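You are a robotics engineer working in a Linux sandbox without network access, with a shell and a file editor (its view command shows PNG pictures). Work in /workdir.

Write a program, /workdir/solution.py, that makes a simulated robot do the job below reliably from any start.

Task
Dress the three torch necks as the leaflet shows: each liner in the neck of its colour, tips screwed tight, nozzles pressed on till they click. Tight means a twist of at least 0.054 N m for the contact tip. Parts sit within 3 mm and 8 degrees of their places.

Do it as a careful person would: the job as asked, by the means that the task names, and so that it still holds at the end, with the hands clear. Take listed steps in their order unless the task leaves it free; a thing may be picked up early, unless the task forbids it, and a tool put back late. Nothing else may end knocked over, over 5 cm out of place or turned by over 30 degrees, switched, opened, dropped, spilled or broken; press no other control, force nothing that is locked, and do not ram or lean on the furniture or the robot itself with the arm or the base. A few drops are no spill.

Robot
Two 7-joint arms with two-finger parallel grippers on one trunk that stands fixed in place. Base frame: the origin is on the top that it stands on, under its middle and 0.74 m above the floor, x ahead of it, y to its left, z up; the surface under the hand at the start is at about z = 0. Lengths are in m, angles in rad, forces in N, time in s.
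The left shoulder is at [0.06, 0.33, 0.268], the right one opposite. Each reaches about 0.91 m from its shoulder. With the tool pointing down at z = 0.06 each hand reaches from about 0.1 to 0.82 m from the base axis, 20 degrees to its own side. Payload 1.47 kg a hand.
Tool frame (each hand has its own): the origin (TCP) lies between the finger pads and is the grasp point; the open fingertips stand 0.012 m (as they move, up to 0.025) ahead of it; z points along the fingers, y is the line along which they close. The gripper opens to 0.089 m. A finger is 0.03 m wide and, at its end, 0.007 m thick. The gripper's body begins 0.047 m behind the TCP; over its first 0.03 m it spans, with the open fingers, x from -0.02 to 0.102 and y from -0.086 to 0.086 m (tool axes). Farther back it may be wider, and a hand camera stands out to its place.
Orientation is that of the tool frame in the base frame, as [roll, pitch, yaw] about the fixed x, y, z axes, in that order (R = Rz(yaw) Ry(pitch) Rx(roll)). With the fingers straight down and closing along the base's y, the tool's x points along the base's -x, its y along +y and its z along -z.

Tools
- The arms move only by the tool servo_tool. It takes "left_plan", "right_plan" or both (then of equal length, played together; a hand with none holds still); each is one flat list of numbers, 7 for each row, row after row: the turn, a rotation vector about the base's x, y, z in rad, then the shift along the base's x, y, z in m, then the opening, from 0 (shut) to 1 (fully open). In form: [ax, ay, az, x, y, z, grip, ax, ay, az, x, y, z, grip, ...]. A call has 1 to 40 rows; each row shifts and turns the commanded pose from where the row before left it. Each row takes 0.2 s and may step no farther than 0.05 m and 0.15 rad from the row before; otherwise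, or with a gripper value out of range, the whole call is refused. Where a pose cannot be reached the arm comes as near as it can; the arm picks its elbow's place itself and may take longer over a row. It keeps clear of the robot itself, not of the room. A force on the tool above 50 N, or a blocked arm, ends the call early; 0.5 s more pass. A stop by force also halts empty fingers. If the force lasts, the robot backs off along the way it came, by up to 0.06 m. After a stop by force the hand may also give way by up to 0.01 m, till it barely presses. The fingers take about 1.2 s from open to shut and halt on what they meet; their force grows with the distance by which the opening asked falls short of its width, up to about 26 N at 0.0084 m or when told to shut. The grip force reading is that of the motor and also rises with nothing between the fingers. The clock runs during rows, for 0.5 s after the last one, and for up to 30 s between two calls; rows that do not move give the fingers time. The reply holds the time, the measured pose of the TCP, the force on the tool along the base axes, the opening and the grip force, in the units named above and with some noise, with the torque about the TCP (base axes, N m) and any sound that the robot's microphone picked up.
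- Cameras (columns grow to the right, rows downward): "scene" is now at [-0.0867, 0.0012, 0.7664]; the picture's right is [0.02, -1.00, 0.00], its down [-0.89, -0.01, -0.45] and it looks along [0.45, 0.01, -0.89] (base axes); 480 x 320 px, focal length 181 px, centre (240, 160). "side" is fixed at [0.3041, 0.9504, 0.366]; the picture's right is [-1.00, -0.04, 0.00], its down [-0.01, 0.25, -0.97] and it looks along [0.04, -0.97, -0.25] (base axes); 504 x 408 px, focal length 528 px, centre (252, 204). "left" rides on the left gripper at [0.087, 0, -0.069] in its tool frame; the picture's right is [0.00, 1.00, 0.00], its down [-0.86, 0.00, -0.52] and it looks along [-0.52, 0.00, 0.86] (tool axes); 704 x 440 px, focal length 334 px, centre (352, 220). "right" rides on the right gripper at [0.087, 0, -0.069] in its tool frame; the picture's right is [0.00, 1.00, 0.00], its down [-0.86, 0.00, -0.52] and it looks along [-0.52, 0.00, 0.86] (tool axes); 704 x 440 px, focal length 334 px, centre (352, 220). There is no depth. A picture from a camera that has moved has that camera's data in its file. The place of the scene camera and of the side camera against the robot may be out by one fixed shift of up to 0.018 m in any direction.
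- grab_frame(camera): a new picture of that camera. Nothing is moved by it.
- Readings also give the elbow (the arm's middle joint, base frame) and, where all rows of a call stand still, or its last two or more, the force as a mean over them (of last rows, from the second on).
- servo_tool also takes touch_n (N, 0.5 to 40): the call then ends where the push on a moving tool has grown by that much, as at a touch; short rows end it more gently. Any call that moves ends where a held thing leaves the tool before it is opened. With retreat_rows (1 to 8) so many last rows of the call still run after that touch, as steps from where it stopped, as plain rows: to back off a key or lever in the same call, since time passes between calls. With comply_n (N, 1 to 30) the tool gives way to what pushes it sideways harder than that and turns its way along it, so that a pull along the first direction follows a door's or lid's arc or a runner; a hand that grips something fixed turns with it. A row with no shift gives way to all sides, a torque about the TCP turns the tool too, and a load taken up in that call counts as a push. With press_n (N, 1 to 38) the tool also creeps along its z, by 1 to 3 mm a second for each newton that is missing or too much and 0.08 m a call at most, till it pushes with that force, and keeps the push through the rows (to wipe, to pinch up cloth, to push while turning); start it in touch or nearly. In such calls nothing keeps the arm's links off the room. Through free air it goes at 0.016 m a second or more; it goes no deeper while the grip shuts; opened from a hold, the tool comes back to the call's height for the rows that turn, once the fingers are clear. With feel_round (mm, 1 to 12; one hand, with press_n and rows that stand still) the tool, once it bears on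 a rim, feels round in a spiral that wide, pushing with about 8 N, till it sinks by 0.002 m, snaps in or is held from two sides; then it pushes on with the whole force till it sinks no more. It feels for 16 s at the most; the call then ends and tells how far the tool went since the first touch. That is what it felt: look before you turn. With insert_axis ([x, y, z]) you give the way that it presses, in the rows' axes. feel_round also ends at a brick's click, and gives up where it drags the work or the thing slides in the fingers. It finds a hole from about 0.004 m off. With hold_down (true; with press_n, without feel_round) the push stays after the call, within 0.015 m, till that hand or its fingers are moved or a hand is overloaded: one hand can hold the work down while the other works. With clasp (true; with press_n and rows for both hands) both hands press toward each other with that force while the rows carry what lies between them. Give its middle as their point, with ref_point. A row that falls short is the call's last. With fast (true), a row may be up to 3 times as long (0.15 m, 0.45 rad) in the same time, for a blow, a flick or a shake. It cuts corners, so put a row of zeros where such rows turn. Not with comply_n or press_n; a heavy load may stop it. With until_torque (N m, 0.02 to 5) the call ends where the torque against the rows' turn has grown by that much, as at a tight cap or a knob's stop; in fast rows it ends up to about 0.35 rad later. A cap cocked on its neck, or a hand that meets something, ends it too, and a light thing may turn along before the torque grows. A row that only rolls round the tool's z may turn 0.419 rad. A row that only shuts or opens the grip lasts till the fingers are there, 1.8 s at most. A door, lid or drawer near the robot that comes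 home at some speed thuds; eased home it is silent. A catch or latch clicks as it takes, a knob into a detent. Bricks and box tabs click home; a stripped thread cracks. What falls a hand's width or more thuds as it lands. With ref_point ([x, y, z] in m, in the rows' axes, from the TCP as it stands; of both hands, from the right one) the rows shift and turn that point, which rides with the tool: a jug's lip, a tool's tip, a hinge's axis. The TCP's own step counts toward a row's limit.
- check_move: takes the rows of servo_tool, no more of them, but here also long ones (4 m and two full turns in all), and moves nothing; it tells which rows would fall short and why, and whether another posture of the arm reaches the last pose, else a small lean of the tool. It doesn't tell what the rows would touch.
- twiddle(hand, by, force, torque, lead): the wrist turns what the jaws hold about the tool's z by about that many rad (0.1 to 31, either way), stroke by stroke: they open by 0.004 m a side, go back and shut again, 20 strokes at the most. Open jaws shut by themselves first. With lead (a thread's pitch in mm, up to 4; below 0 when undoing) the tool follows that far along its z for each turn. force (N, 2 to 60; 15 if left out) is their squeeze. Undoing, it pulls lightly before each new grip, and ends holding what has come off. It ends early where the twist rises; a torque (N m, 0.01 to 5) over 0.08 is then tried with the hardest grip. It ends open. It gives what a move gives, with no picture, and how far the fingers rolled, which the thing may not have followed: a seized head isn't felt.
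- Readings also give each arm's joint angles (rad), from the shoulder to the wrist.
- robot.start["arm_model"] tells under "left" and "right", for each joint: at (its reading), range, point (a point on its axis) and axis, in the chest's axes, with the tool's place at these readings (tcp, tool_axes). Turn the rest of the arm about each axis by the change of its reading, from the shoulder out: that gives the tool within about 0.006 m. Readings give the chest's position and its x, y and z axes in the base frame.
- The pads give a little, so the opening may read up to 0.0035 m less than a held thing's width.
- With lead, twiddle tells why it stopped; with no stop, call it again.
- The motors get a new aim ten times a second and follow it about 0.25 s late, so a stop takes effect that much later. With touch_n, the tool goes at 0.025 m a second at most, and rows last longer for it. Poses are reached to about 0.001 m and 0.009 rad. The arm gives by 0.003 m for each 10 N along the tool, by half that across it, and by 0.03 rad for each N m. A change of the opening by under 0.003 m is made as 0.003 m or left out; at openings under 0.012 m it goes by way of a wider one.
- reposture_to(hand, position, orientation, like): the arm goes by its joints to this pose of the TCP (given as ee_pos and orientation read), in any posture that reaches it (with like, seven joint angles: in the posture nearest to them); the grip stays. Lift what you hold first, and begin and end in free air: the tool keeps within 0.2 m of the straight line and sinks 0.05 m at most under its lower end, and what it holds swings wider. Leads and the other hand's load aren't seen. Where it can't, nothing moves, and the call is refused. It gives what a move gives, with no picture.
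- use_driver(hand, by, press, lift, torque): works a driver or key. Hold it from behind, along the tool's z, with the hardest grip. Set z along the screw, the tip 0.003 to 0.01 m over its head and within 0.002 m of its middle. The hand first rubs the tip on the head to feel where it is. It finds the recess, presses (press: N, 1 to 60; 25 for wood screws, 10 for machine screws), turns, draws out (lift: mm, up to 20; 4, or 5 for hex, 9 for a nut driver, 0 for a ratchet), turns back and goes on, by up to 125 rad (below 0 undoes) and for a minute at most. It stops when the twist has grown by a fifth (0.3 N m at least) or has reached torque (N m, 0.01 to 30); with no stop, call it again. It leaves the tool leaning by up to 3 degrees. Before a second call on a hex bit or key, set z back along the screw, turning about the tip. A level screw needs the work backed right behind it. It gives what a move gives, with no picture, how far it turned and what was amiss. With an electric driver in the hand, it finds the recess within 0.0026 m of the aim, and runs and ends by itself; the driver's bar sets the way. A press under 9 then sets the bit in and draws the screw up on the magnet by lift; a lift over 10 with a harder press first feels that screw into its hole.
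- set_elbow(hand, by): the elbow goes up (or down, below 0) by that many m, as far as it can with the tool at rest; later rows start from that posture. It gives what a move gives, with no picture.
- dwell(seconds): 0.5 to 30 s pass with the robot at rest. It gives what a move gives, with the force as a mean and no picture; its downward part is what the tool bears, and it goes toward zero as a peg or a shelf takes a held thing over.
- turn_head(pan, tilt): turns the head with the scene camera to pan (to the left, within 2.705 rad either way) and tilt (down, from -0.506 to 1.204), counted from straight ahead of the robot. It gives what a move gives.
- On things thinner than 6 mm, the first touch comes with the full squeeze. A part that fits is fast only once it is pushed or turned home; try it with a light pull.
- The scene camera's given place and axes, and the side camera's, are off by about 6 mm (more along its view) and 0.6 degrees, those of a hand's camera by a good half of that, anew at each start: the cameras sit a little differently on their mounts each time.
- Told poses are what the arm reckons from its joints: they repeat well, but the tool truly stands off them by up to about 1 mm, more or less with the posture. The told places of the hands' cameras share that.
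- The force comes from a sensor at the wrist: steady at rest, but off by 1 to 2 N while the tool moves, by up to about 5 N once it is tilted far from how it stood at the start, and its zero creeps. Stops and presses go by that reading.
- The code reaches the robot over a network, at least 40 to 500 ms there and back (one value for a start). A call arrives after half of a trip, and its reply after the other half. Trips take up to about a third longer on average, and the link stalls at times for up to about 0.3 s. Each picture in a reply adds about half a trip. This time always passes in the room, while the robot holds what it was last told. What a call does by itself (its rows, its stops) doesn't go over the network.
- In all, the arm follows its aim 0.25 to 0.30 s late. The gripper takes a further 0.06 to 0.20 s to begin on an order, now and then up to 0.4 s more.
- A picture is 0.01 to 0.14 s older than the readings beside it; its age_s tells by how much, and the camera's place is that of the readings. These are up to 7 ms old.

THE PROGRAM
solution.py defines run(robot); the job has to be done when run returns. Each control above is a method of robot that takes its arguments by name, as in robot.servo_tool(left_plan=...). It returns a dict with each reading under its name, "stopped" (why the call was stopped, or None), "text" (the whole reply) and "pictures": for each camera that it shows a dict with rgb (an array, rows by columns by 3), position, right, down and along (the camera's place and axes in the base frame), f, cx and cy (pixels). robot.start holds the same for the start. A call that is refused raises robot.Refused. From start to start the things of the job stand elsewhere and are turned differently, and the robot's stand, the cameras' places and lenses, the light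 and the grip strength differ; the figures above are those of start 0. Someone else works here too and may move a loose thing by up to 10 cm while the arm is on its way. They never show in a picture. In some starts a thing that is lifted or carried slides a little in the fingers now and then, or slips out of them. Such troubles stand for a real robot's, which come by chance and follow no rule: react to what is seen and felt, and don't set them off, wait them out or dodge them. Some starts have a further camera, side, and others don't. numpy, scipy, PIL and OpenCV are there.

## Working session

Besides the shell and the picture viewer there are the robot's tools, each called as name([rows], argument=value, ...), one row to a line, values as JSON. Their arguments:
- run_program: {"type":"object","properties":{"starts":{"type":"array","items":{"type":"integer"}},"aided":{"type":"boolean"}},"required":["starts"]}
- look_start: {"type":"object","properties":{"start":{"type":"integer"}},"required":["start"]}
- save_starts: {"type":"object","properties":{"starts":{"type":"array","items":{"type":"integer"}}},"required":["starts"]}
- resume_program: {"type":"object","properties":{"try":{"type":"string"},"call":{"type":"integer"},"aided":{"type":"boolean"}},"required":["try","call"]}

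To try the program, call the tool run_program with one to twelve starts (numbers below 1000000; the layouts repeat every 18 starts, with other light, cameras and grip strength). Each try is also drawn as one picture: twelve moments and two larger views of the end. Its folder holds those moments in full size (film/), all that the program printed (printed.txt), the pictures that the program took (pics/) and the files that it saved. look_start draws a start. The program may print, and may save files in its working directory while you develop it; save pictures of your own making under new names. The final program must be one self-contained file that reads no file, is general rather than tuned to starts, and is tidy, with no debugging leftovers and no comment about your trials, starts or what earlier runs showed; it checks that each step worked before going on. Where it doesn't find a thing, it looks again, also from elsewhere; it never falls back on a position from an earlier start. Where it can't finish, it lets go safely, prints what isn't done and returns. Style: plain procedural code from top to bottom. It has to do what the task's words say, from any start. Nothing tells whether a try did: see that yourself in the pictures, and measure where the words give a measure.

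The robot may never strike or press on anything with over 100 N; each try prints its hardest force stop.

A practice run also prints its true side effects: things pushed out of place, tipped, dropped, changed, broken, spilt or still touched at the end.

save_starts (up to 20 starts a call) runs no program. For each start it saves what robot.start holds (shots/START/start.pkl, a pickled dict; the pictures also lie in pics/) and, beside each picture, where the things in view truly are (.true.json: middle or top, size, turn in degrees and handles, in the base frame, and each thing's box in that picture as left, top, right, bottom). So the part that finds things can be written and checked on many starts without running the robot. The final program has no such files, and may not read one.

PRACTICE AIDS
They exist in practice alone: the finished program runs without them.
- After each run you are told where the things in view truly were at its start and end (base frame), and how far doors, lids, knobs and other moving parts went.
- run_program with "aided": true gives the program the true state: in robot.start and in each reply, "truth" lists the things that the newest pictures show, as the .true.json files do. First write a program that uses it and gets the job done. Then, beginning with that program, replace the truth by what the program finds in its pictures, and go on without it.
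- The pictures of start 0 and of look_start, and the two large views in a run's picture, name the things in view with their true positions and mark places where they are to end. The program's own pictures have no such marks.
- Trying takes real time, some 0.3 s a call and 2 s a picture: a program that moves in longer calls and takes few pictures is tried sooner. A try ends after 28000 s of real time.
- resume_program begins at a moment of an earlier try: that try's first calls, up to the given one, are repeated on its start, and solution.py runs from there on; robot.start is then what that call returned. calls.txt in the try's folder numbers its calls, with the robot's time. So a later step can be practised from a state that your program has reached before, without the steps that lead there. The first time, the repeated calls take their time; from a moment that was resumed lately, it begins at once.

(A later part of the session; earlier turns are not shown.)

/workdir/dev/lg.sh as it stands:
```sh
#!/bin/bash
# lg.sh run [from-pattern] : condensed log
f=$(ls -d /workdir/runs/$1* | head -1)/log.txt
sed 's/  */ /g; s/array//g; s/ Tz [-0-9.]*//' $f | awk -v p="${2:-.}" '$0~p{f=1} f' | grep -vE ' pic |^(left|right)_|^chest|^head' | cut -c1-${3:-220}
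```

run_program(starts=[82,89,94,95,96,97,98,99,100,101,102,103], aided=true)

```text
start 82: the program ran to its end; ended at 1428 s after 762 calls; force stops 0; side effects: none; picture: runs/035_start82/film.png
truly, at the start (base frame, m): blue wire liner middle [0.405, 0.3, 0.029], turned -90.0 degrees; insulator ring middle [0.251, -0.083, 0.006], turned -68.0 degrees; gas diffuser middle [0.232, 0.229, 0.007], turned 29.0 degrees; red wire liner middle [0.405, 0.25, 0.029], turned -90.0 degrees; insulator ring middle [0.35, 0.244, 0.006], turned 5.0 degrees; gas diffuser middle [0.318, 0.319, 0.007], turned -165.0 degrees; yellow wire liner middle [0.405, 0.35, 0.029], turned -90.0 degrees; insulator ring middle [0.261, 0.347, 0.006], turned -41.0 degrees; gas diffuser middle [0.453, 0.207, 0.007], turned -146.0 degrees; contact tip middle [0.453, -0.005, 0.006], turned -49.0 degrees; plated nozzle middle [0.365, -0.125, 0.013], turned 21.0 degrees; contact tip middle [0.266, 0.127, 0.006], turned 119.0 degrees; plated nozzle middle [0.283, -0.022, 0.013], turned 141.0 degrees; contact tip middle [0.242, -0.177, 0.006], turned -38.0 degrees; plated nozzle middle [0.33, -0.344, 0.013], turned 139.0 degrees; leaflet middle [0.596, -0.087, 0.133], turned -90.0 degrees
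truly, at the end (base frame, m): insulator ring middle [0.34, 0.136, 0.098], turned -62.0 degrees; gas diffuser middle [0.34, -0.035, 0.111], turned -177.0 degrees; insulator ring middle [0.34, -0.034, 0.098], turned 149.0 degrees; gas diffuser middle [0.34, 0.05, 0.111], turned 154.0 degrees; insulator ring middle [0.34, 0.05, 0.098], turned -66.0 degrees; gas diffuser middle [0.34, 0.135, 0.111], turned 24.0 degrees; contact tip middle [0.34, 0.05, 0.137], turned -78.0 degrees; plated nozzle middle [0.34, 0.136, 0.131], turned -101.0 degrees; contact tip middle [0.34, -0.035, 0.137], turned -64.0 degrees; plated nozzle middle [0.34, -0.035, 0.131], turned 149.0 degrees; contact tip middle [0.34, 0.135, 0.137], turned 81.0 degrees; plated nozzle middle [0.338, 0.049, 0.132], turned 98.0 degrees
the ring isn't as it was seen before; trying again
All three necks are dressed.

start 89: the program ran to its end; ended at 1477 s after 758 calls; force stops 0; side effects: none; picture: runs/035_start89/film.png
truly, at the start (base frame, m): blue wire liner middle [0.405, 0.1, 0.029], turned -90.0 degrees; insulator ring middle [0.173, -0.159, 0.006], turned 128.0 degrees; gas diffuser middle [0.164, -0.241, 0.007], turned -92.0 degrees; red wire liner middle [0.405, 0.05, 0.029], turned -90.0 degrees; insulator ring middle [0.341, 0.086, 0.006], turned -53.0 degrees; gas diffuser middle [0.397, 0.26, 0.007], turned 0.0 degrees; yellow wire liner middle [0.405, 0.15, 0.029], turned -90.0 degrees; insulator ring middle [0.339, 0.133, 0.006], turned 121.0 degrees; gas diffuser middle [0.179, -0.203, 0.007], turned 168.0 degrees; contact tip middle [0.263, -0.092, 0.006], turned 123.0 degrees; plated nozzle middle [0.216, -0.389, 0.013], turned -17.0 degrees; contact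 tip middle [0.25, -0.514, 0.006], turned -45.0 degrees; plated nozzle middle [0.458, -0.058, 0.013], turned 134.0 degrees; contact tip middle [0.468, -0.384, 0.006], turned 26.0 degrees; plated nozzle middle [0.444, -0.303, 0.013], turned 93.0 degrees; leaflet middle [0.615, -0.119, 0.133], turned -93.0 degrees
truly, at the end (base frame, m): insulator ring middle [0.341, -0.235, 0.098], turned 48.0 degrees; gas diffuser middle [0.341, -0.235, 0.111], turned 34.0 degrees; insulator ring middle [0.34, -0.065, 0.098], turned -127.0 degrees; gas diffuser middle [0.34, -0.065, 0.111], turned -51.0 degrees; insulator ring middle [0.34, -0.15, 0.098], turned 101.0 degrees; gas diffuser middle [0.34, -0.15, 0.111], turned -67.0 degrees; contact tip middle [0.34, -0.065, 0.137], turned 88.0 degrees; plated nozzle middle [0.34, -0.234, 0.131], turned 92.0 degrees; contact tip middle [0.34, -0.235, 0.137], turned 99.0 degrees; plated nozzle middle [0.34, -0.15, 0.131], turned 98.0 degrees; contact tip middle [0.34, -0.15, 0.137], turned 107.0 degrees; plated nozzle middle [0.34, -0.065, 0.131], turned -88.0 degrees
All three necks are dressed.

start 94: the program ran to its end; ended at 627 s after 225 calls; force stops 0; side effects: none; picture: runs/035_start94/film.png
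truly, at the start (base frame, m): blue wire liner middle [0.305, 0.25, 0.029], turned -90.0 degrees; insulator ring middle [0.243, 0.178, 0.006], turned -11.0 degrees; gas diffuser middle [0.329, 0.065, 0.007], turned 32.0 degrees; red wire liner middle [0.305, 0.2, 0.029], turned -90.0 degrees; insulator ring middle [0.097, 0.07, 0.006], turned -75.0 degrees; gas diffuser middle [0.101, 0.202, 0.007], turned -28.0 degrees; yellow wire liner middle [0.305, 0.3, 0.029], turned -90.0 degrees; insulator ring middle [0.174, 0.055, 0.006], turned -98.0 degrees; gas diffuser middle [0.244, 0.224, 0.007], turned 72.0 degrees; contact tip middle [0.185, -0.212, 0.006], turned -167.0 degrees; plated nozzle middle [0.393, -0.383, 0.013], turned 155.0 degrees; contact tip middle [0.369, -0.208, 0.006], turned 164.0 degrees; plated nozzle middle [0.249, -0.319, 0.013], turned 27.0 degrees; contact tip middle [0.342, 0.013, 0.006], turned -43.0 degrees; plated nozzle middle [0.087, -0.074, 0.013], turned 174.0 degrees; leaflet middle [0.525, -0.084, 0.133], turned -93.0 degrees
truly, at the end (base frame, m): blue wire liner middle [0.255, 0.045, 0.036], turned 9.0 degrees; insulator ring middle [0.243, 0.178, 0.006], turned -11.0 degrees; gas diffuser middle [0.329, 0.065, 0.007], turned 32.0 degrees; red wire liner middle [0.305, 0.2, 0.029], turned -90.0 degrees; insulator ring middle [0.097, 0.07, 0.006], turned -75.0 degrees; gas diffuser middle [0.101, 0.202, 0.007], turned -28.0 degrees; yellow wire liner middle [0.305, 0.3, 0.029], turned -90.0 degrees; insulator ring middle [0.174, 0.055, 0.006], turned -98.0 degrees; gas diffuser middle [0.244, 0.224, 0.007], turned 72.0 degrees; contact tip middle [0.185, -0.212, 0.006], turned -167.0 degrees; plated nozzle middle [0.393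, -0.383, 0.013], turned 155.0 degrees; contact tip middle [0.369, -0.208, 0.006], turned 164.0 degrees; plated nozzle middle [0.249, -0.319, 0.013], turned 27.0 degrees; contact tip middle [0.342, 0.013, 0.006], turned -43.0 degrees; plated nozzle middle [0.087, -0.074, 0.013], turned 174.0 degrees; leaflet middle [0.525, -0.084, 0.133], turned -93.0 degrees
the blue liner isn't to be seen on the blue neck
the blue liner isn't to be seen on the blue neck
the blue liner can't be got at; trying again
the blue liner can't be got at; trying again
the blue liner can't be got at; trying again
the blue liner can't be got at; trying again
the blue liner can't be got at; trying again

start 95: the program ran to its end; ended at 1364 s after 795 calls; force stops 0; side effects: none; picture: runs/035_start95/film.png
truly, at the start (base frame, m): blue wire liner middle [0.405, 0.2, 0.029], turned -90.0 degrees; insulator ring middle [0.238, 0.081, 0.006], turned -75.0 degrees; gas diffuser middle [0.441, -0.072, 0.007], turned 140.0 degrees; red wire liner middle [0.405, 0.15, 0.029], turned -90.0 degrees; insulator ring middle [0.242, 0.194, 0.006], turned 43.0 degrees; gas diffuser middle [0.146, 0.017, 0.007], turned -83.0 degrees; yellow wire liner middle [0.405, 0.25, 0.029], turned -90.0 degrees; insulator ring middle [0.091, 0.102, 0.006], turned -151.0 degrees; gas diffuser middle [0.2, 0.305, 0.007], turned -90.0 degrees; contact tip middle [0.203, -0.038, 0.006], turned 50.0 degrees; plated nozzle middle [0.201, -0.443, 0.013], turned 41.0 degrees; contact tip middle [0.175, -0.204, 0.006], turned -122.0 degrees; plated nozzle middle [0.249, -0.249, 0.013], turned -125.0 degrees; contact tip middle [0.201, -0.101, 0.006], turned 162.0 degrees; plated nozzle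 middle [0.339, -0.303, 0.013], turned 70.0 degrees; leaflet middle [0.591, 0.026, 0.133], turned -92.0 degrees
truly, at the end (base frame, m): blue wire liner middle [0.34, 0.035, 0.117], turned 128.0 degrees; insulator ring middle [0.34, 0.035, 0.098], turned 65.0 degrees; gas diffuser middle [0.34, -0.05, 0.111], turned 179.0 degrees; red wire liner middle [0.34, -0.049, 0.117], turned -110.0 degrees; insulator ring middle [0.34, -0.049, 0.098], turned 34.0 degrees; gas diffuser middle [0.34, 0.035, 0.111], turned -47.0 degrees; yellow wire liner middle [0.34, -0.135, 0.117], turned -137.0 degrees; insulator ring middle [0.34, -0.135, 0.098], turned -83.0 degrees; gas diffuser middle [0.34, -0.135, 0.111], turned 82.0 degrees; contact tip middle [0.34, 0.035, 0.137], turned 80.0 degrees; plated nozzle middle [0.34, -0.135, 0.131], turned -92.0 degrees; contact tip middle [0.34, -0.135, 0.137], turned 81.0 degrees; plated nozzle middle [0.339, -0.051, 0.131], turned 80.0 degrees; contact tip middle [0.34, -0.05, 0.137], turned 91.0 degrees; plated nozzle middle [0.34, 0.035, 0.131], turned -75.0 degrees
All three necks are dressed.

start 96: the program ran to its end; ended at 1579 s after 759 calls; force stops 0; side effects: none; picture: runs/035_start96/film.png
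truly, at the start (base frame, m): blue wire liner middle [0.355, 0.15, 0.029], turned -90.0 degrees; insulator ring middle [0.468, 0.062, 0.006], turned -154.0 degrees; gas diffuser middle [0.111, -0.094, 0.007], turned 91.0 degrees; red wire liner middle [0.355, 0.1, 0.029], turned -90.0 degrees; insulator ring middle [0.172, 0.021, 0.006], turned -93.0 degrees; gas diffuser middle [0.185, -0.142, 0.007], turned 151.0 degrees; yellow wire liner middle [0.355, 0.2, 0.029], turned -90.0 degrees; insulator ring middle [0.453, 0.206, 0.006], turned 178.0 degrees; gas diffuser middle [0.414, 0.004, 0.007], turned -90.0 degrees; contact tip middle [0.222, -0.374, 0.006], turned -16.0 degrees; plated nozzle middle [0.399, -0.282, 0.013], turned -158.0 degrees; contact tip middle [0.401, -0.101, 0.006], turned -30.0 degrees; plated nozzle middle [0.183, -0.184, 0.013], turned 1.0 degrees; contact tip middle [0.422, -0.382, 0.006], turned 142.0 degrees; plated nozzle middle [0.114, -0.411, 0.013], turned -160.0 degrees; leaflet middle [0.571, -0.198, 0.133], turned -90.0 degrees
truly, at the end (base frame, m): insulator ring middle [0.29, -0.015, 0.098], turned -164.0 degrees; gas diffuser middle [0.29, -0.1, 0.111], turned 112.0 degrees; insulator ring middle [0.29, -0.1, 0.098], turned -70.0 degrees; gas diffuser middle [0.29, -0.185, 0.111], turned 67.0 degrees; insulator ring middle [0.29, -0.185, 0.098], turned 24.0 degrees; gas diffuser middle [0.29, -0.015, 0.111], turned -131.0 degrees; contact tip middle [0.29, -0.185, 0.137], turned 97.0 degrees; plated nozzle middle [0.289, -0.015, 0.131], turned -95.0 degrees; contact tip middle [0.29, -0.015, 0.137], turned -101.0 degrees; plated nozzle middle [0.289, -0.1, 0.131], turned -99.0 degrees; contact tip middle [0.29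, -0.1, 0.137], turned 108.0 degrees; plated nozzle middle [0.29, -0.185, 0.131], turned 103.0 degrees
the fingers missed the ring; trying again
the tip isn't as it was seen before; trying again
All three necks are dressed.

start 97: the program ran to its end; ended at 273 s after 138 calls; force stops 0; side effects: none; picture: runs/035_start97/film.png
truly, at the start (base frame, m): blue wire liner middle [0.355, 0.25, 0.029], turned -90.0 degrees; insulator ring middle [0.385, 0.065, 0.006], turned -27.0 degrees; gas diffuser middle [0.3, 0.187, 0.007], turned 50.0 degrees; red wire liner middle [0.355, 0.2, 0.029], turned -90.0 degrees; insulator ring middle [0.481, 0.304, 0.006], turned 78.0 degrees; gas diffuser middle [0.28, 0.253, 0.007], turned -69.0 degrees; yellow wire liner middle [0.355, 0.3, 0.029], turned -90.0 degrees; insulator ring middle [0.133, 0.163, 0.006], turned -68.0 degrees; gas diffuser middle [0.212, 0.403, 0.007], turned -20.0 degrees; contact tip middle [0.277, -0.198, 0.006], turned -163.0 degrees; plated nozzle middle [0.262, -0.326, 0.013], turned 100.0 degrees; contact tip middle [0.222, -0.104, 0.006], turned -99.0 degrees; plated nozzle middle [0.14, -0.14, 0.013], turned 168.0 degrees; contact tip middle [0.344, -0.16, 0.006], turned 28.0 degrees; plated nozzle middle [0.141, -0.395, 0.013], turned -93.0 degrees; leaflet middle [0.55, -0.089, 0.133], turned -83.0 degrees
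truly, at the end (base frame, m): blue wire liner middle [0.29, 0.085, 0.117], turned 120.0 degrees; insulator ring middle [0.388, 0.065, 0.006], turned -27.0 degrees; gas diffuser middle [0.3, 0.187, 0.007], turned 50.0 degrees; red wire liner middle [0.358, 0.076, 0.002], turned 2.0 degrees; insulator ring middle [0.481, 0.304, 0.006], turned 78.0 degrees; gas diffuser middle [0.28, 0.253, 0.007], turned -69.0 degrees; yellow wire liner middle [0.355, 0.3, 0.029], turned -90.0 degrees; insulator ring middle [0.133, 0.163, 0.006], turned -68.0 degrees; gas diffuser middle [0.212, 0.403, 0.007], turned -20.0 degrees; contact tip middle [0.277, -0.198, 0.006], turned -163.0 degrees; plated nozzle middle [0.262, -0.326, 0.013], turned 100.0 degrees; contact tip middle [0.222, -0.104, 0.006], turned -99.0 degrees; plated nozzle middle [0.14, -0.14, 0.013], turned 168.0 degrees; contact tip middle [0.344, -0.16, 0.006], turned 28.0 degrees; plated nozzle middle [0.141, -0.395, 0.013], turned -93.0 degrees; leaflet middle [0.55, -0.089, 0.133], turned -83.0 degrees
the red liner left the fingers; trying again
the red liner left the fingers; trying again
the red liner isn't to be seen on the red neck
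the red liner can't be got at; trying again
the red liner can't be got at; trying again
the red liner can't be got at; trying again
the red liner can't be got at; trying again

start 98: the program ran to its end; ended at 1438 s after 773 calls; force stops 0; side effects: none; picture: runs/035_start98/film.png
truly, at the start (base frame, m): blue wire liner middle [0.405, 0.2, 0.029], turned -90.0 degrees; insulator ring middle [0.449, 0.082, 0.006], turned 118.0 degrees; gas diffuser middle [0.262, -0.127, 0.007], turned -179.0 degrees; red wire liner middle [0.405, 0.15, 0.029], turned -90.0 degrees; insulator ring middle [0.223, -0.09, 0.006], turned 11.0 degrees; gas diffuser middle [0.26, 0.289, 0.007], turned -36.0 degrees; yellow wire liner middle [0.405, 0.25, 0.029], turned -90.0 degrees; insulator ring middle [0.323, 0.258, 0.006], turned -80.0 degrees; gas diffuser middle [0.553, 0.333, 0.007], turned -10.0 degrees; contact tip middle [0.341, -0.236, 0.006], turned 55.0 degrees; plated nozzle middle [0.458, -0.089, 0.013], turned 84.0 degrees; contact tip middle [0.297, -0.41, 0.006], turned -28.0 degrees; plated nozzle middle [0.43, -0.311, 0.013], turned 85.0 degrees; contact tip middle [0.265, -0.022, 0.006], turned 178.0 degrees; plated nozzle middle [0.172, -0.287, 0.013], turned -32.0 degrees; leaflet middle [0.621, -0.052, 0.133], turned -82.0 degrees
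truly, at the end (base frame, m): insulator ring middle [0.34, 0.035, 0.098], turned 84.0 degrees; gas diffuser middle [0.34, -0.05, 0.111], turned -172.0 degrees; insulator ring middle [0.34, -0.05, 0.098], turned 13.0 degrees; gas diffuser middle [0.34, -0.135, 0.111], turned 105.0 degrees; insulator ring middle [0.34, -0.135, 0.098], turned -113.0 degrees; gas diffuser middle [0.34, 0.035, 0.111], turned -64.0 degrees; contact tip middle [0.34, 0.035, 0.137], turned -82.0 degrees; plated nozzle middle [0.34, -0.05, 0.131], turned -84.0 degrees; contact tip middle [0.34, -0.135, 0.137], turned 95.0 degrees; plated nozzle middle [0.34, 0.035, 0.131], turned -86.0 degrees; contact tip middle [0.34, -0.05, 0.137], turned -99.0 degrees; plated nozzle middle [0.34, -0.135, 0.131], turned 116.0 degrees
All three necks are dressed.

start 99: the program ran to its end; ended at 1646 s after 758 calls; force stops 0; side effects: none; picture: runs/035_start99/film.png
truly, at the start (base frame, m): blue wire liner middle [0.405, 0.2, 0.029], turned -90.0 degrees; insulator ring middle [0.459, 0.074, 0.006], turned -49.0 degrees; gas diffuser middle [0.433, 0.006, 0.007], turned -79.0 degrees; red wire liner middle [0.405, 0.15, 0.029], turned -90.0 degrees; insulator ring middle [0.496, 0.314, 0.006], turned -64.0 degrees; gas diffuser middle [0.342, 0.24, 0.007], turned 115.0 degrees; yellow wire liner middle [0.405, 0.25, 0.029], turned -90.0 degrees; insulator ring middle [0.303, 0.379, 0.006], turned -98.0 degrees; gas diffuser middle [0.339, 0.133, 0.007], turned -133.0 degrees; contact tip middle [0.193, -0.337, 0.006], turned 70.0 degrees; plated nozzle middle [0.381, -0.496, 0.013], turned -165.0 degrees; contact tip middle [0.434, -0.24, 0.006], turned -28.0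 degrees; plated nozzle middle [0.224, -0.012, 0.013], turned 87.0 degrees; contact tip middle [0.273, -0.032, 0.006], turned -20.0 degrees; plated nozzle middle [0.305, -0.316, 0.013], turned -34.0 degrees; leaflet middle [0.626, -0.074, 0.133], turned -90.0 degrees
truly, at the end (base frame, m): insulator ring middle [0.34, 0.035, 0.098], turned -71.0 degrees; gas diffuser middle [0.34, -0.135, 0.111], turned -88.0 degrees; insulator ring middle [0.34, -0.05, 0.098], turned -108.0 degrees; gas diffuser middle [0.34, -0.05, 0.111], turned 76.0 degrees; insulator ring middle [0.34, -0.135, 0.098], turned 52.0 degrees; gas diffuser middle [0.34, 0.035, 0.111], turned -158.0 degrees; contact tip middle [0.34, -0.135, 0.137], turned 94.0 degrees; plated nozzle middle [0.34, -0.135, 0.131], turned -86.0 degrees; contact tip middle [0.34, 0.035, 0.137], turned 96.0 degrees; plated nozzle middle [0.34, 0.034, 0.131], turned -85.0 degrees; contact tip middle [0.34, -0.05, 0.137], turned 105.0 degrees; plated nozzle middle [0.339, -0.051, 0.131], turned -97.0 degrees
the ring isn't as it was seen before; trying again
the left arm didn't keep to its way; trying again
All three necks are dressed.

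start 100: the program ran to its end; ended at 1611 s after 771 calls; force stops 0; side effects: none; picture: runs/035_start100/film.png
truly, at the start (base frame, m): blue wire liner middle [0.405, 0.3, 0.029], turned -90.0 degrees; insulator ring middle [0.251, -0.083, 0.006], turned -68.0 degrees; gas diffuser middle [0.232, 0.229, 0.007], turned 29.0 degrees; red wire liner middle [0.405, 0.25, 0.029], turned -90.0 degrees; insulator ring middle [0.35, 0.244, 0.006], turned 5.0 degrees; gas diffuser middle [0.318, 0.319, 0.007], turned -165.0 degrees; yellow wire liner middle [0.405, 0.35, 0.029], turned -90.0 degrees; insulator ring middle [0.261, 0.347, 0.006], turned -41.0 degrees; gas diffuser middle [0.453, 0.207, 0.007], turned -146.0 degrees; contact tip middle [0.453, -0.005, 0.006], turned -49.0 degrees; plated nozzle middle [0.365, -0.125, 0.013], turned 21.0 degrees; contact tip middle [0.266, 0.127, 0.006], turned 119.0 degrees; plated nozzle middle [0.283, -0.022, 0.013], turned 141.0 degrees; contact tip middle [0.242, -0.177, 0.006], turned -38.0 degrees; plated nozzle middle [0.33, -0.344, 0.013], turned 139.0 degrees; leaflet middle [0.596, -0.087, 0.133], turned -90.0 degrees
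truly, at the end (base frame, m): insulator ring middle [0.34, 0.135, 0.098], turned -74.0 degrees; gas diffuser middle [0.339, -0.035, 0.111], turned -174.0 degrees; insulator ring middle [0.34, 0.05, 0.098], turned -21.0 degrees; gas diffuser middle [0.339, 0.05, 0.111], turned 156.0 degrees; insulator ring middle [0.34, -0.035, 0.098], turned -82.0 degrees; gas diffuser middle [0.34, 0.135, 0.111], turned -160.0 degrees; contact tip middle [0.34, 0.05, 0.137], turned -98.0 degrees; plated nozzle middle [0.34, 0.136, 0.131], turned -101.0 degrees; contact tip middle [0.34, -0.035, 0.137], turned -102.0 degrees; plated nozzle middle [0.339, -0.036, 0.131], turned 149.0 degrees; contact tip middle [0.34, 0.135, 0.137], turned 82.0 degrees; plated nozzle middle [0.34, 0.05, 0.131], turned 100.0 degrees
All three necks are dressed.

start 101: the program ran to its end; ended at 1586 s after 804 calls; force stops 0; side effects: none; picture: runs/035_start101/film.png
truly, at the start (base frame, m): blue wire liner middle [0.355, 0.15, 0.029], turned -90.0 degrees; insulator ring middle [0.225, -0.1, 0.006], turned 30.0 degrees; gas diffuser middle [0.371, -0.035, 0.007], turned -62.0 degrees; red wire liner middle [0.355, 0.1, 0.029], turned -90.0 degrees; insulator ring middle [0.253, 0.148, 0.006], turned -92.0 degrees; gas diffuser middle [0.213, -0.02, 0.007], turned 180.0 degrees; yellow wire liner middle [0.355, 0.2, 0.029], turned -90.0 degrees; insulator ring middle [0.146, 0.122, 0.006], turned 11.0 degrees; gas diffuser middle [0.297, 0.257, 0.007], turned -144.0 degrees; contact tip middle [0.371, 0.036, 0.006], turned -77.0 degrees; plated nozzle middle [0.023, -0.245, 0.013], turned 156.0 degrees; contact tip middle [0.343, -0.302, 0.006], turned 20.0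 degrees; plated nozzle middle [0.215, -0.275, 0.013], turned -42.0 degrees; plated nozzle middle [0.211, -0.193, 0.013], turned -158.0 degrees; leaflet middle [0.545, -0.024, 0.133], turned -76.0 degrees
truly, at the end (base frame, m): blue wire liner middle [0.29, -0.015, 0.117], turned 131.0 degrees; insulator ring middle [0.29, -0.185, 0.098], turned 15.0 degrees; gas diffuser middle [0.29, -0.185, 0.111], turned 105.0 degrees; red wire liner middle [0.289, -0.1, 0.117], turned -104.0 degrees; insulator ring middle [0.29, -0.015, 0.098], turned 49.0 degrees; gas diffuser middle [0.29, -0.1, 0.111], turned -172.0 degrees; yellow wire liner middle [0.29, -0.185, 0.117], turned -125.0 degrees; insulator ring middle [0.29, -0.1, 0.098], turned -15.0 degrees; gas diffuser middle [0.29, -0.015, 0.111], turned -20.0 degrees; contact tip middle [0.29, -0.185, 0.137], turned 106.0 degrees; plated nozzle middle [0.29, -0.185, 0.131], turned 103.0 degrees; contact tip middle [0.29, -0.015, 0.137], turned -97.0 degrees; plated nozzle middle [0.29, -0.1, 0.131], turned -82.0 degrees; contact tip middle [0.29, -0.1, 0.137], turned 100.0 degrees; plated nozzle middle [0.29, -0.015, 0.131], turned -113.0 degrees
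the tip isn't as it was seen before; trying again
All three necks are dressed.

start 102: the program ran to its end; ended at 1667 s after 791 calls; force stops 0; side effects: none; picture: runs/035_start102/film.png
truly, at the start (base frame, m): blue wire liner middle [0.405, 0.2, 0.029], turned -90.0 degrees; insulator ring middle [0.26, 0.32, 0.006], turned 167.0 degrees; gas diffuser middle [0.434, 0.304, 0.007], turned 118.0 degrees; red wire liner middle [0.405, 0.15, 0.029], turned -90.0 degrees; insulator ring middle [0.483, 0.273, 0.006], turned -75.0 degrees; gas diffuser middle [0.457, -0.105, 0.007], turned -70.0 degrees; yellow wire liner middle [0.405, 0.25, 0.029], turned -90.0 degrees; insulator ring middle [0.445, 0.068, 0.006], turned -165.0 degrees; gas diffuser middle [0.294, -0.015, 0.007], turned 66.0 degrees; contact tip middle [0.217, -0.152, 0.006], turned -91.0 degrees; plated nozzle middle [0.229, -0.258, 0.013], turned 143.0 degrees; contact tip middle [0.436, -0.367, 0.006], turned 69.0 degrees; plated nozzle middle [0.2, -0.078, 0.013], turned -165.0 degrees; contact tip middle [0.447, -0.153, 0.006], turned -121.0 degrees; plated nozzle middle [0.356, -0.245, 0.013], turned 12.0 degrees; leaflet middle [0.616, -0.042, 0.133], turned -100.0 degrees
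truly, at the end (base frame, m): insulator ring middle [0.34, -0.135, 0.098], turned 5.0 degrees; red wire liner middle [0.34, -0.049, 0.117], turned -105.0 degrees; insulator ring middle [0.34, -0.05, 0.098], turned -146.0 degrees; gas diffuser middle [0.34, -0.05, 0.111], turned 35.0 degrees; insulator ring middle [0.34, 0.035, 0.098], turned 155.0 degrees; gas diffuser middle [0.34, -0.135, 0.111], turned 42.0 degrees; contact tip middle [0.34, -0.05, 0.137], turned -74.0 degrees; plated nozzle middle [0.34, -0.134, 0.131], turned 72.0 degrees; contact tip middle [0.34, -0.135, 0.137], turned -64.0 degrees; plated nozzle middle [0.34, -0.05, 0.131], turned 81.0 degrees; contact tip middle [0.34, 0.035, 0.137], turned -82.0 degrees; plated nozzle middle [0.34, 0.035, 0.131], turned 78.0 degrees
All three necks are dressed.

start 103: the program ran to its end; ended at 1437 s after 746 calls; force stops 0; side effects: none; picture: runs/035_start103/film.png
truly, at the start (base frame, m): blue wire liner middle [0.355, 0.2, 0.029], turned -90.0 degrees; insulator ring middle [0.422, 0.161, 0.006], turned -129.0 degrees; gas diffuser middle [0.09, 0.004, 0.007], turned 157.0 degrees; red wire liner middle [0.355, 0.15, 0.029], turned -90.0 degrees; insulator ring middle [0.536, 0.247, 0.006], turned 33.0 degrees; gas diffuser middle [0.329, 0.379, 0.007], turned 10.0 degrees; yellow wire liner middle [0.355, 0.25, 0.029], turned -90.0 degrees; insulator ring middle [0.146, 0.029, 0.006], turned -73.0 degrees; gas diffuser middle [0.228, 0.104, 0.007], turned -4.0 degrees; contact tip middle [0.166, -0.075, 0.006], turned -20.0 degrees; plated nozzle middle [0.252, -0.029, 0.013], turned -91.0 degrees; contact tip middle [0.249, -0.099, 0.006], turned 88.0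 degrees; plated nozzle middle [0.414, -0.452, 0.013], turned 40.0 degrees; contact tip middle [0.062, -0.146, 0.006], turned 30.0 degrees; plated nozzle middle [0.196, -0.16, 0.013], turned -10.0 degrees; leaflet middle [0.577, -0.089, 0.133], turned -90.0 degrees
truly, at the end (base frame, m): blue wire liner middle [0.29, 0.035, 0.117], turned 102.0 degrees; insulator ring middle [0.29, 0.035, 0.098], turned -163.0 degrees; gas diffuser middle [0.29, -0.05, 0.111], turned -15.0 degrees; red wire liner middle [0.289, -0.05, 0.117], turned -102.0 degrees; insulator ring middle [0.29, -0.135, 0.098], turned -8.0 degrees; gas diffuser middle [0.29, -0.135, 0.111], turned 110.0 degrees; yellow wire liner middle [0.29, -0.135, 0.117], turned -158.0 degrees; insulator ring middle [0.29, -0.05, 0.098], turned -56.0 degrees; gas diffuser middle [0.29, 0.035, 0.111], turned -172.0 degrees; contact tip middle [0.29, 0.035, 0.137], turned -116.0 degrees; plated nozzle middle [0.29, -0.135, 0.131], turned 59.0 degrees; contact tip middle [0.29, -0.135, 0.137], turned -37.0 degrees; plated nozzle middle [0.29, -0.051, 0.131], turned 102.0 degrees; contact tip middle [0.29, -0.05, 0.137], turned -79.0 degrees; plated nozzle middle [0.29, 0.035, 0.131], turned -93.0 degrees
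the fingers missed the diffuser; trying again
All three necks are dressed.
```

```bash
cd /workdir; for d in runs/035_*; do echo -n "$d REF $(grep -c REFUSED $d/log.txt) "; awk '/===== /{k=$2} k=="nozzle"&&/ lift /{print}' $d/log.txt | sed 's/  */ /g; s/ yaw.*//; s/| truth//' | tr '\n' ';'; echo; done; dev/lg.sh 035_start94 '=====' 240 | grep -v repos | head -70
```

```text
runs/035_start100 REF 0  lift 9.2  d=[0.2 0.8 9. ] tilt 1; lift 0.2  d=[0.2 1.8 0. ] tilt 2; lift 9.7  d=[-0.9 0.6 10. ] tilt 2; lift 0.0  d=[0.1 0.6 0. ] tilt 1; lift 8.2  d=[-0.9 0.4 8. ] tilt 2; lift 0.1  d=[-0.9 -0.6 0. ] tilt 3;
runs/035_start101 REF 0  lift 9.1  d=[0.1 0.2 9. ] tilt 1; lift 0.1  d=[0.1 0.2 0. ] tilt 0; lift 8.8  d=[0.3 0.9 9. ] tilt 1; lift 0.0  d=[0.3 0.9 0. ] tilt 0; lift 5.3  d=[1.1 1.1 5. ] tilt 1; lift 0.1  d=[0.1 1.1 0. ] tilt 1;
runs/035_start102 REF 1  lift 5.9  d=[ 0.9 -0.7 5. ] tilt 3; lift 0.0  d=[-0.1 0.3 0. ] tilt 1; lift 9.2  d=[-0.1 0.4 9. ] tilt 1; lift 0.0  d=[-0.1 0.4 0. ] tilt 1; lift 8.8  d=[-0.9 0.5 9. ] tilt 2; lift 0.1  d=[0.1 1.5 0. ] tilt 2;
runs/035_start103 REF 0  lift 5.4  d=[-1.4 1.1 5. ] tilt 1; lift 0.0  d=[-1.4 1.1 0. ] tilt 0; lift 10.2  d=[-0.8 -0. 10. ] tilt 1; lift 0.7  d=[-0.8 -1. 0. ] tilt 2; lift 8.5  d=[0.6 0.3 9. ] tilt 1; lift 0.0  d=[0.6 0.3 0. ] tilt 1;
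runs/035_start82 REF 0  lift 9.5  d=[-2.6 0. 9. ] tilt 1; lift 0.7  d=[-1.6 1. 0. ] tilt 2; lift 5.7  d=[-4.5 -1. 6. ] tilt 6; lift 0.3  d=[-3.5 -1. 1. ] tilt 5; lift 10.3  d=[-1.6 0.1 10. ] tilt 0; lift 0.4  d=[-1.6 0.1 0. ] tilt 0;
runs/035_start89 REF 0  lift 10.3  d=[-0.9 -0.1 10. ] tilt 1; lift 0.1  d=[-0.9 -0.1 0. ] tilt 0; lift 9.2  d=[-0.7 0. 9. ] tilt 0; lift 0.4  d=[-0.7 0. 0. ] tilt 0; lift 10.0  d=[-1.3 0.9 10. ] tilt 0; lift 0.3  d=[-1.3 1.9 0. ] tilt 1;
runs/035_start94 REF 0 
runs/035_start95 REF 0  lift 9.3  d=[ 1.2 -0.8 9. ] tilt 1; lift 0.2  d=[ 1.2 -0.8 0. ] tilt 0; lift 6.9  d=[ 0.2 -2. 6. ] tilt 3; lift 1.5  d=[ 0.2 -2. 0. ] tilt 3; lift 8.7  d=[ 1.1 -0.9 9. ] tilt 0; lift 0.2  d=[ 1.1 -0.9 0. ] tilt 1;
runs/035_start96 REF 0  lift 8.9  d=[-1.7 0.3 9. ] tilt 2; lift 0.1  d=[-1.7 0.3 0. ] tilt 2; lift 9.1  d=[-1.5 0.2 8. ] tilt 2; lift 0.2  d=[-1.5 0.2 0. ] tilt 2; lift 10.0  d=[-1.2 0.1 9. ] tilt 1; lift 0.6  d=[-0.2 0.1 0. ] tilt 1;
runs/035_start97 REF 0 
runs/035_start98 REF 0  lift 8.6  d=[-2.7 0.4 9. ] tilt 2; lift 0.0  d=[-1.7 0.4 0. ] tilt 1; lift 9.1  d=[-2.7 0.6 9. ] tilt 2; lift 0.2  d=[-1.7 0.6 0. ] tilt 1; lift 9.0  d=[-1.5 0.5 9. ] tilt 1; lift 0.0  d=[-1.5 0.5 0. ] tilt 0;
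runs/035_start99 REF 0  lift 9.5  d=[-0.9 -1.3 9. ] tilt 0; lift 0.4  d=[-0.9 -2.3 0. ] tilt 2; lift 9.8  d=[-0.2 -1.2 9. ] tilt 1; lift 0.9  d=[-0.2 -2.2 0. ] tilt 3; lift 8.7  d=[-0.4 -0.9 9. ] tilt 1; lift 0.4  d=[-0.4 -0.9 0. ] tilt 2;
===== blue liner blue after call 31 cpu 12 wall 77
pick blue liner
 plan blue liner [306. 250.] ('fit', 'right', 0.9, 'tilt 0')
 32 servo r 72.1 [ 327. -355. 363.2] F [0.1, 0.5, 0.2] w 0.0189 e [ 0.1 0.2 -0.7] [-3. 2. -4.] 
 plan blue liner [304. 251.] ('fit', 'right', 0.7, 'tilt 0')
 36 servo r 82.8 [303.8 250.3 108.5] F [0.1, 0.2, 0.0] w 0.0189 e [-0.2 -0.3 0.8] [ 1. -1. 1.] 
 38 servo r 85.8 [303.9 250.8 63.2] F [0.1, 0.4, -0.2] w 0.0189 {'touch_n': 5} e [-0.1 0.2 0.5] [ 1. -1. 1.] 
 39 servo r 87.5 [303.9 250.8 63.1] F [0.1, 0.5, -0.2] w 0.0048 e [-0.1 0.2 0.4] [ 1. -1. 1.] 
 40 servo r 89.1 [303.9 250.7 87.1] F [0.3, 0.6, -0.3] w 0.0048 e [-0.1 0.1 0.4] [ 1. -1. 1.] 
 41 servo r 90.8 [303.9 250.9 142. ] F [0.3, 0.8, 0.0] w 0.0048 e [-0.1 0.3 0.3] [ 1. -1. 1.] 
bring_to_neck right blue liner blue
set_on right blue
 gauge fit 0.72 in tool [-1.9 -0. 57.7] [-0.009 0.001 -1. ] moved [-1.7 -0. -1.4] foot [245.3 79.1 148.6] [0.006 0. 1. ] bias {'l': ([ 0.6, -0.3, 0.8]), 'r': ([-0.7, -0.7, -0.1])} | truth d=[-0.5 0.9 -0.6] tilt 0 yaw -39.0 z [0.148, 0.198]
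 49 servo r 103.4 [242. 81.3 190.1] F [0.4, 0.6, 0.1] w 0.0048 {'touch_n': 5} e [-0.3 0.3 0.4] [ 0. -3. 1.] 
 gauge fit 0.88 in tool [-1.5 -0.1 57.7] [-0.024 0.002 -1. ] moved [ 0.4 -0. 0.1] foot [244.1 80.3 132.7] [ 0.012 -0.001 1. ] bias {'l': ([ 0.9, -0.5, 0.1]), 'r': ([-0. , -0.6, 0.3])} | truth d=[-1.4 0.7 -0.7] tilt 0 yaw -38.0 z [0.132, 0.1
 53 servo r 106.1 [240.9 81.7 189.1] F [0.0, 0.7, 0.0] w 0.0048 {'touch_n': 5} e [-0.3 0.7 -0.2] [ 2. 2. -1.] 
 54 servo r 108.0 [241.1 81.6 184.7] F [0.6, 0.8, 0.2] w 0.0048 {'touch_n': 3} e [-0.1 0.6 28.1] [-0. 3. -1.] ['stopped in row 5 (right hand): the force on the tool changed by as much as was asked; the commanded pose now l']
 55 servo r 114.0 [245.5 81.1 175.9] F [0.5, 1.0, 0.1] w 0.0048 {'press_n': 8, 'feel_round': 3} e [ 4.3 0.1 -8.8] [-0. 1. -1.] ['the right tool went since the first touch: [0.0046, -0.0013, -0.0088]', 'stopped in row 5 (right hand): it sank
 56 servo r 115.7 [246.2 81.4 174. ] F [0.6, 0.7, 0.0] w 0.0048 {'touch_n': 3} e [ 0.7 0.3 17.7] [0. 0. 0.] ['stopped in row 4 (right hand): the force on the tool changed by as much as was asked; the commanded pose now l']
 57 servo r 134.4 [245.7 74.6 151.3] F [-2.7, 2.1, 5.4] w 0.0048 {'press_n': 8, 'feel_round': 3} e [ 0.2 -6.5 -22.7] [10. 3. 16.] ['the right tool went since the first touch: [-0.0011, -0.0069, -0.0001]']
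 lowered to [248.3 74.1 94. ] | truth d=[-1.3 -0.1 24. ] tilt 2 yaw -27.0 z [0.093, 0.143]
 58 servo r 136.3 [245.8 74.4 151.7] F [0.3, 0.0, 1.0] w 0.0168 e [ 0.1 -0.2 0.4] [0. 2. 0.] 
finish right blue liner blue
 59 servo r 138.2 [246.7 72.6 198.6] F [0.7, 0.8, 0.0] w 0.0168 e [ 1. -2. -3.] [-7. 1. 9.] 
 lift None | truth d=[ 11. -34.9 -81. ] tilt 90 yaw 9.0 z [0.033, 0.04]
!!! the blue liner isn't to be seen on the blue neck
bring_to_neck left blue liner blue
 70 servo r 165.0 [327.5 -4.3 161.4] F [0.6, 0.3, 0.0] w 0.0887 e [-0.2 -0.5 -0.1] [ 3. -2. 3.] 
finish left blue liner blue
 71 servo l 166.0 [244.3 79.9 255.6] F [0.1, -0.1, -0.1] w 0.0884 e [ 0.3 -0. -0.1] [ 4. 3. -2.] 
 lift None | truth d=[ 11. -34.9 -81. ] tilt 90 yaw 9.0 z [0.033, 0.04]
!!! the blue liner isn't to be seen on the blue neck
pick blue liner
scan [244. 80. 0.] 3 0
 part ring [118.4 -77.5 11.5] yaw 124 rise 0.00 seen 0.26 fit 0.05 | truth d=[ 55.6 132.5 -5.5] tilt 0 yaw -98.0 z [0.0, 0.012]
 part ring [118.4 -77.5 11.5] yaw 124 rise 0.00 seen 0.23 fit 0.08 | truth d=[ 55.6 132.5 -5.5] tilt 0 yaw -98.0 z [0.0, 0.012]
scan [221. 79. 10.] 1 0
scan [371. 79. 10.] 1 0
scan [221. 234. 10.] 1 0
scan [221. -76. 10.] 1 0
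 part nozzle [58.7 93.5 12.8] yaw 87 rise 0.00 seen 0.25 fit 0.04 | truth d=[ 28.3 -167.5 0.2] tilt 90 yaw 174.0 z [0.0, 0.026]
scan [71. 79. 10.] 1 0
 part nozzle [229.2 196.4 12.8] yaw -124 rise -0.00 seen 0.24 fit 0.04 | truth d=[-142.2 -270.4 0.2] tilt 90 yaw 174.0 z [0.0, 0.026]
scan [262. -2. 16.] 3 2
 part nozzle [121.8 179.4 12.8] yaw 134 rise 0.00 seen 0.28 fit 0.07 | truth d=[ -34.8 -253.4 0.2] tilt 90 yaw 174.0 z [0.0, 0.026]
 part diffuser [102.9 -82. 10. ] yaw 177 rise 0.00 seen 0.45 fit 0.23 | truth d=[226.1 147. -3. ] tilt 0 yaw 32.0 z [0.0, 0.014]
 sift 0.60 [255.3 42.1 34.5] [-0.11 0.99 0. ] | truth d=[-0.3 2.9 1.5] tilt 90 yaw 9.0 z [0.033, 0.04]
examine
 part diffuser [ 60.8 -71.9 10. ] yaw -127 rise 0.00 seen 0.34 fit 0.13 | truth d=[ 40.2 273.9 -3. ] tilt 0 yaw -28.0 z [0.0, 0.014]
 part diffuser [ 193.5 -211. 7. ] yaw 0 rise 1.00 seen 0.26 fit 0.06 | truth d=[135.5 276. 0. ] tilt 0 yaw 32.0 z [0.0, 0.014]
 free fit 0.95 [255.1 45.2 37.3] [ 0.16 -0.99 0. ] | truth d=[-0.1 -0.2 -1.3] tilt 90 yaw 9.0 z [0.033, 0.04]
 plan blue liner [255. 45.] None
 plan blue liner [255. 45.] None
!!! the blue liner can't be got at; trying again
make_safe
 113 servo r 289.8 [224. 50.5 192.4] F [0.5, 0.9, -0.1] w 0.0887 {'touch_n': 15} e [-0.2 0.1 0.1] [ 2. -1. -4.] 
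pick blue liner
scan [371. 234. 10.] 1 0
scan [371. -76. 10.] 1 0
scan [ 71. 234. 10.] 1 0
scan [ 71. -76. 10.] 1 0
examine
 part diffuser [ 62.1 -77.2 10. ] yaw 75 rise 0.00 seen 0.38 fit 0.17 | truth d=[ 38.9 279.2 -3. ] tilt 0 yaw -28.0 z [0.0, 0.014]
 part nozzle [301.6 55.9 12.8] yaw -165 rise 0.00 seen 0.36 fit 0.14 | truth d=[-214.6 -129.9 0.2] tilt 90 yaw 174.0 z [0.0, 0.026]
 free fit 0.95 [256.4 44.5 36.1] [-0.15 0.99 0. ] | truth d=[-1.4 0.5 -0.1] tilt 90 yaw 9.0 z [0.033, 0.04]
 plan blue liner [255. 46.] None
 plan blue liner [255. 46.] None
!!! the blue liner can't be got at; trying again
make_safe
 135 servo l 366.3 [227.2 29.8 194.8] F [0.3, 0.0, -0.3] w 0.0884 {'touch_n': 15} e [ 0.2 -0. -0.2] [-1. -0. 2.] 
```

```bash
cd /workdir; grep necks runs/035_start94/log.txt | head -3; for d in runs/035_* runs/028_*; do grep -m1 '^necks' $d/log.txt | sed 's/array//g; s/  */ /g'; done; cat src/50_room.py
```

```text
necks {'blue': array([244. ,  79.9]), 'red': array([241.4,  -0.7]), 'yellow': array([241.6, -85.5])}
necks {'blue': ([339.8, 134.2]), 'red': ([339.9, 49.4]), 'yellow': ([339.9, -35.4])}
necks {'blue': ([289.9, -15.2]), 'red': ([ 289.7, -100.9]), 'yellow': ([ 289.9, -186.1])}
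necks {'blue': ([340.1, 34.7]), 'red': ([340.1, -50.4]), 'yellow': ([ 339.9, -135.5])}
necks {'blue': ([291.4, 33.9]), 'red': ([290.8, -50. ]), 'yellow': ([ 289.4, -135.3])}
necks {'blue': ([341.6, 135. ]), 'red': ([341.5, 50. ]), 'yellow': ([341.6, -35.1])}
necks {'blue': ([340.9, -64.9]), 'red': ([ 340.7, -150. ]), 'yellow': ([ 341.3, -235.9])}
necks {'blue': ([244. , 79.9]), 'red': ([241.4, -0.7]), 'yellow': ([241.6, -85.5])}
necks {'blue': ([338.8, 35.8]), 'red': ([338.8, -49. ]), 'yellow': ([ 338.9, -134.1])}
necks {'blue': ([290.7, -15.3]), 'red': ([ 290.5, -100.2]), 'yellow': ([ 290.2, -185.1])}
necks {'blue': ([290.3, 84.9]), 'red': ([290.4, -0. ]), 'yellow': ([290.3, -84.9])}
necks {'blue': ([341.7, 34.6]), 'red': ([341.7, -50.6]), 'yellow': ([ 341.5, -135.5])}
necks {'blue': ([340.9, 36.3]), 'red': ([339.2, -48.8]), 'yellow': ([ 340.4, -134.1])}
necks {'blue': ([342. , 135.3]), 'red': ([341.8, 50.3]), 'yellow': ([341.7, -35. ])}
necks {'blue': ([290.7, -14.8]), 'red': ([290.8, -99.5]), 'yellow': ([ 288.7, -183.6])}
necks {'blue': ([341. , 34.8]), 'red': ([340.3, -50.2]), 'yellow': ([ 340.1, -135.7])}
necks {'blue': ([290.1, 35.8]), 'red': ([289.5, -49.3]), 'yellow': ([ 289.5, -134.7])}
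necks {'blue': ([289.3, 34.4]), 'red': ([289.5, -50.8]), 'yellow': ([ 289.4, -135.8])}
necks {'blue': ([341.6, -65.4]), 'red': ([ 341.7, -150.7]), 'yellow': ([ 340.9, -235. ])}
necks {'blue': ([339.5, 136.2]), 'red': ([339.4, 51.3]), 'yellow': ([339.4, -33.8])}
necks {'blue': ([339.9, -64.8]), 'red': ([ 339.7, -150. ]), 'yellow': ([ 339.7, -235.4])}
necks {'blue': ([336.7, 134.9]), 'red': ([338.4, 50.4]), 'yellow': ([338.2, -34.9])}
necks {'blue': ([240.8, -15.4]), 'red': ([ 240.7, -100. ]), 'yellow': ([ 240.4, -184.7])}
necks {'blue': ([239.5, 85.1]), 'red': ([239.7, -0. ]), 'yellow': ([240. , -85.2])}
necks {'blue': ([341.3, 35.4]), 'red': ([340.9, -49.4]), 'yellow': ([ 340.9, -134.3])}


# ---------------------------------------------------------------- the fixture, the block and the leaflet

NECK_COLOURS = ("blue", "red", "yellow")
COLLAR_TOP, STUD_TOP, NECK_PITCH, BLOCK_TOP, BLOCK_FLOOR = 0.092, 0.127, 0.085, 0.022, 0.004
LEAFLET_HALF, LEAFLET_SLANT, LEAFLET_LEAN = 0.21, 0.306, 0.524
PLAN_STEP = 0.003


def table_plan(height):
    return grid(np.arange(-0.05, 0.75, PLAN_STEP), np.arange(-0.6, 0.6, PLAN_STEP), [height])[:, :, 0]


def solid_edges(kind, others=(), above=-np.inf):
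    """The edge function of a round solid from some height up, for fit_edges; others, as (kind, pose), may hide it."""
    def edges(view, T):
        points, tangents, seen, _ = contour(kind, apply(inverse(T), eye(view))[None], 1.5 * MM)
        keep = seen[0] & (points[0, :, 2] > above) & in_sight(view, apply(T, points[0]))
        for name, U in [(kind, T), *others]:
            keep &= ~inside_solid(name, apply(inverse(U) @ T, points), apply(inverse(U), eye(view))[None])[0]
        return points[0, keep], tangents[0, keep]
    return edges


def collar_spots(views, colour):
    """The places where a collar of this colour may stand, each with its likelihood."""
    plan = table_plan(COLLAR_TOP - 0.007)
    top, low = (colour_at(views, colour, plan + k * Z) for k in (0.003, -0.003))
    fit = cv2.blur(top * low, (7, 7))
    fit -= cv2.blur(fit, (21, 21))
    peak = (fit == cv2.dilate(fit, np.ones((15, 15)))) & (fit > 0.05)
    return list(zip(plan[peak] * [1, 1, 0], fit[peak]))


def find_necks(views):
    """The foot of each neck's axis on the table, by the colour of its collar; None unless they make a row."""
    rows = []
    for (a, fit_a), (b, fit_b), (c, fit_c) in product(*(collar_spots(views, colour) for colour in NECK_COLOURS)):
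        gaps = np.sort(norm(np.array([a - b, b - c, c - a])))
        if np.abs(gaps - np.array([1, 1, 2]) * NECK_PITCH).max() < 9 * MM:
            rows.append((fit_a + fit_b + fit_c, (a, b, c)))
    if not rows:
        return None
    necks = {}
    for colour, foot in zip(NECK_COLOURS, max(rows, key=lambda row: row[0])[1]):
        items = [(view, solid_edges(kind), lambda x: pose(p=foot + x)) for view in views for kind in ("collar", "stem")]
        necks[colour] = foot + fit_edges(items, [4 * MM, 4 * MM, 1 * MM], (4, 3, 2, 1.5))[0] * [1, 1, 0]
    return necks


def fixture_boxes(views, necks):
    """The plate, the bar and the three pipes, on that side of the row of necks where the bar is seen."""
    feet = np.array(list(necks.values()))
    row = np.linalg.svd(feet - feet.mean(0))[2][0]
    top = grid([0.036, 0.041], np.linspace(-0.11, 0.11, 12), [0.032]).reshape(-1, 3)
    T = max((pose(frame(Z, side * np.cross(row, Z)), feet.mean(0)) for side in (1, -1)),
            key=lambda T: colour_at(views, "paper", apply(T, top)).mean())
    bolts = [box(T @ pose(p=[x, y, 0]), [-0.007, -0.007, 0], [0.007, 0.007, 0.011])
             for x, y in product((-0.014, 0.05), (-0.126, 0.126))]
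    pipes = [box(pose(T[:3, :3], foot), [-0.009, -0.013, 0], [0.038, 0.013, 0.07]) for foot in feet]
    plate, bar = box(T, [-0.025, -0.137, 0], [0.061, 0.137, 0.006]), box(T, [-0.007, -0.12, 0], [0.046, 0.12, 0.032])
    return [plate, bar] + bolts + pipes


def bound_boxes(centre):
    """Around the table that has this centre: the wall behind it, the room at its sides, and its edges."""
    corners = [([0.375, -1.4, 0], [1, 1.4, 1.5]), ([-2, -1.4, -0.01], [-0.4, 1.4, 0])]
    corners += [([-1, side * y, -0.01], [1, side * 1.4, z]) for side in (1, -1) for y, z in ((0.635, 0), (0.7, 0.2))]
    return [box(pose(p=centre), low, high) for low, high in corners]


def find_rectangle(views, colour, face, half, margin, starts):
    """Where a flat face of one colour stands: the pose of its foot on the table, or None.

    `face` is the pose of its middle over that foot; the search begins at the rows of x, y and heading in `starts`.
    """
    steps = np.linspace(-0.94, 0.94, 12)
    rim = np.vstack([grid(steps, [-1, 1], [0]).reshape(-1, 3), grid([-1, 1], steps, [0]).reshape(-1, 3)])
    outward = np.trunc(rim)
    rim = rim * [*half, 0]
    outlines = [apply(face, points) for points in (0.6 * rim, rim - margin * outward, rim + margin * outward)]

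    def score(rows):
        along = heading(rows[:, 2])[:, None]
        feet, across = rows[:, None] * [1, 1, 0], np.cross(Z, along)
        core, inner, outer = (feet + p[:, :1] * along + p[:, 1:2] * across + p[:, 2:] * Z for p in outlines)
        return (0.5 * colour_at(views, colour, core)
                + colour_at(views, colour, inner) - colour_at(views, "table", inner)
                - colour_at(views, colour, outer) + 0.5 * colour_at(views, "table", outer)).mean(1)

    def edges(view, T):
        seen = in_sight(view, apply(T, rim))
        return rim[seen], np.cross(Z, outward)[seen]

    def foot(row):
        return pose(turn(row[2] * Z), row * [1, 1, 0])

    row, fit = climb(score, starts, [3 * margin, 3 * margin, 0.15], 7, 200)
    items = [(view, edges, lambda x: foot(row + x) @ face) for view in views]
    return foot(row + fit_edges(items, [margin, margin, 0.03], (8, 5, 3, 2))[0]) if fit > 0.5 else None


def find_block(views):
    """The wooden block that holds the liners, as a box."""
    plan = table_plan(BLOCK_TOP)[::4, ::4]
    spots = np.vstack([plan[colour_at(views, "wood", plan) > 0.55], np.zeros(3)])
    starts = [(x, y, bearing) for x, y, _ in spots for bearing in np.arange(0, np.pi, 0.26)]
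    T = find_rectangle(views, "wood", pose(p=BLOCK_TOP * Z), (0.075, 0.016), 0.004, starts)
    return None if T is None else box(T, [-0.076, -0.017, 0], [0.076, 0.017, BLOCK_TOP])


def find_leaflet(views):
    """The standing leaflet, as a slab behind its face."""
    lean = pose(turn((LEAFLET_LEAN - np.pi / 2) * Y))
    starts = grid(np.arange(0.2, 0.75, 0.03), np.arange(-0.45, 0.5, 0.06), np.linspace(-0.8, 0.8, 7)).reshape(-1, 3)
    face = lean @ pose(p=LEAFLET_SLANT / 2 * X)
    T = find_rectangle(views, "paper", face, (LEAFLET_SLANT / 2, LEAFLET_HALF), 0.008, starts)
    side = LEAFLET_HALF + 0.006
    return None if T is None else box(T @ lean, [-0.004, -side, -0.17], [LEAFLET_SLANT + 0.008, side, 0.004])
```

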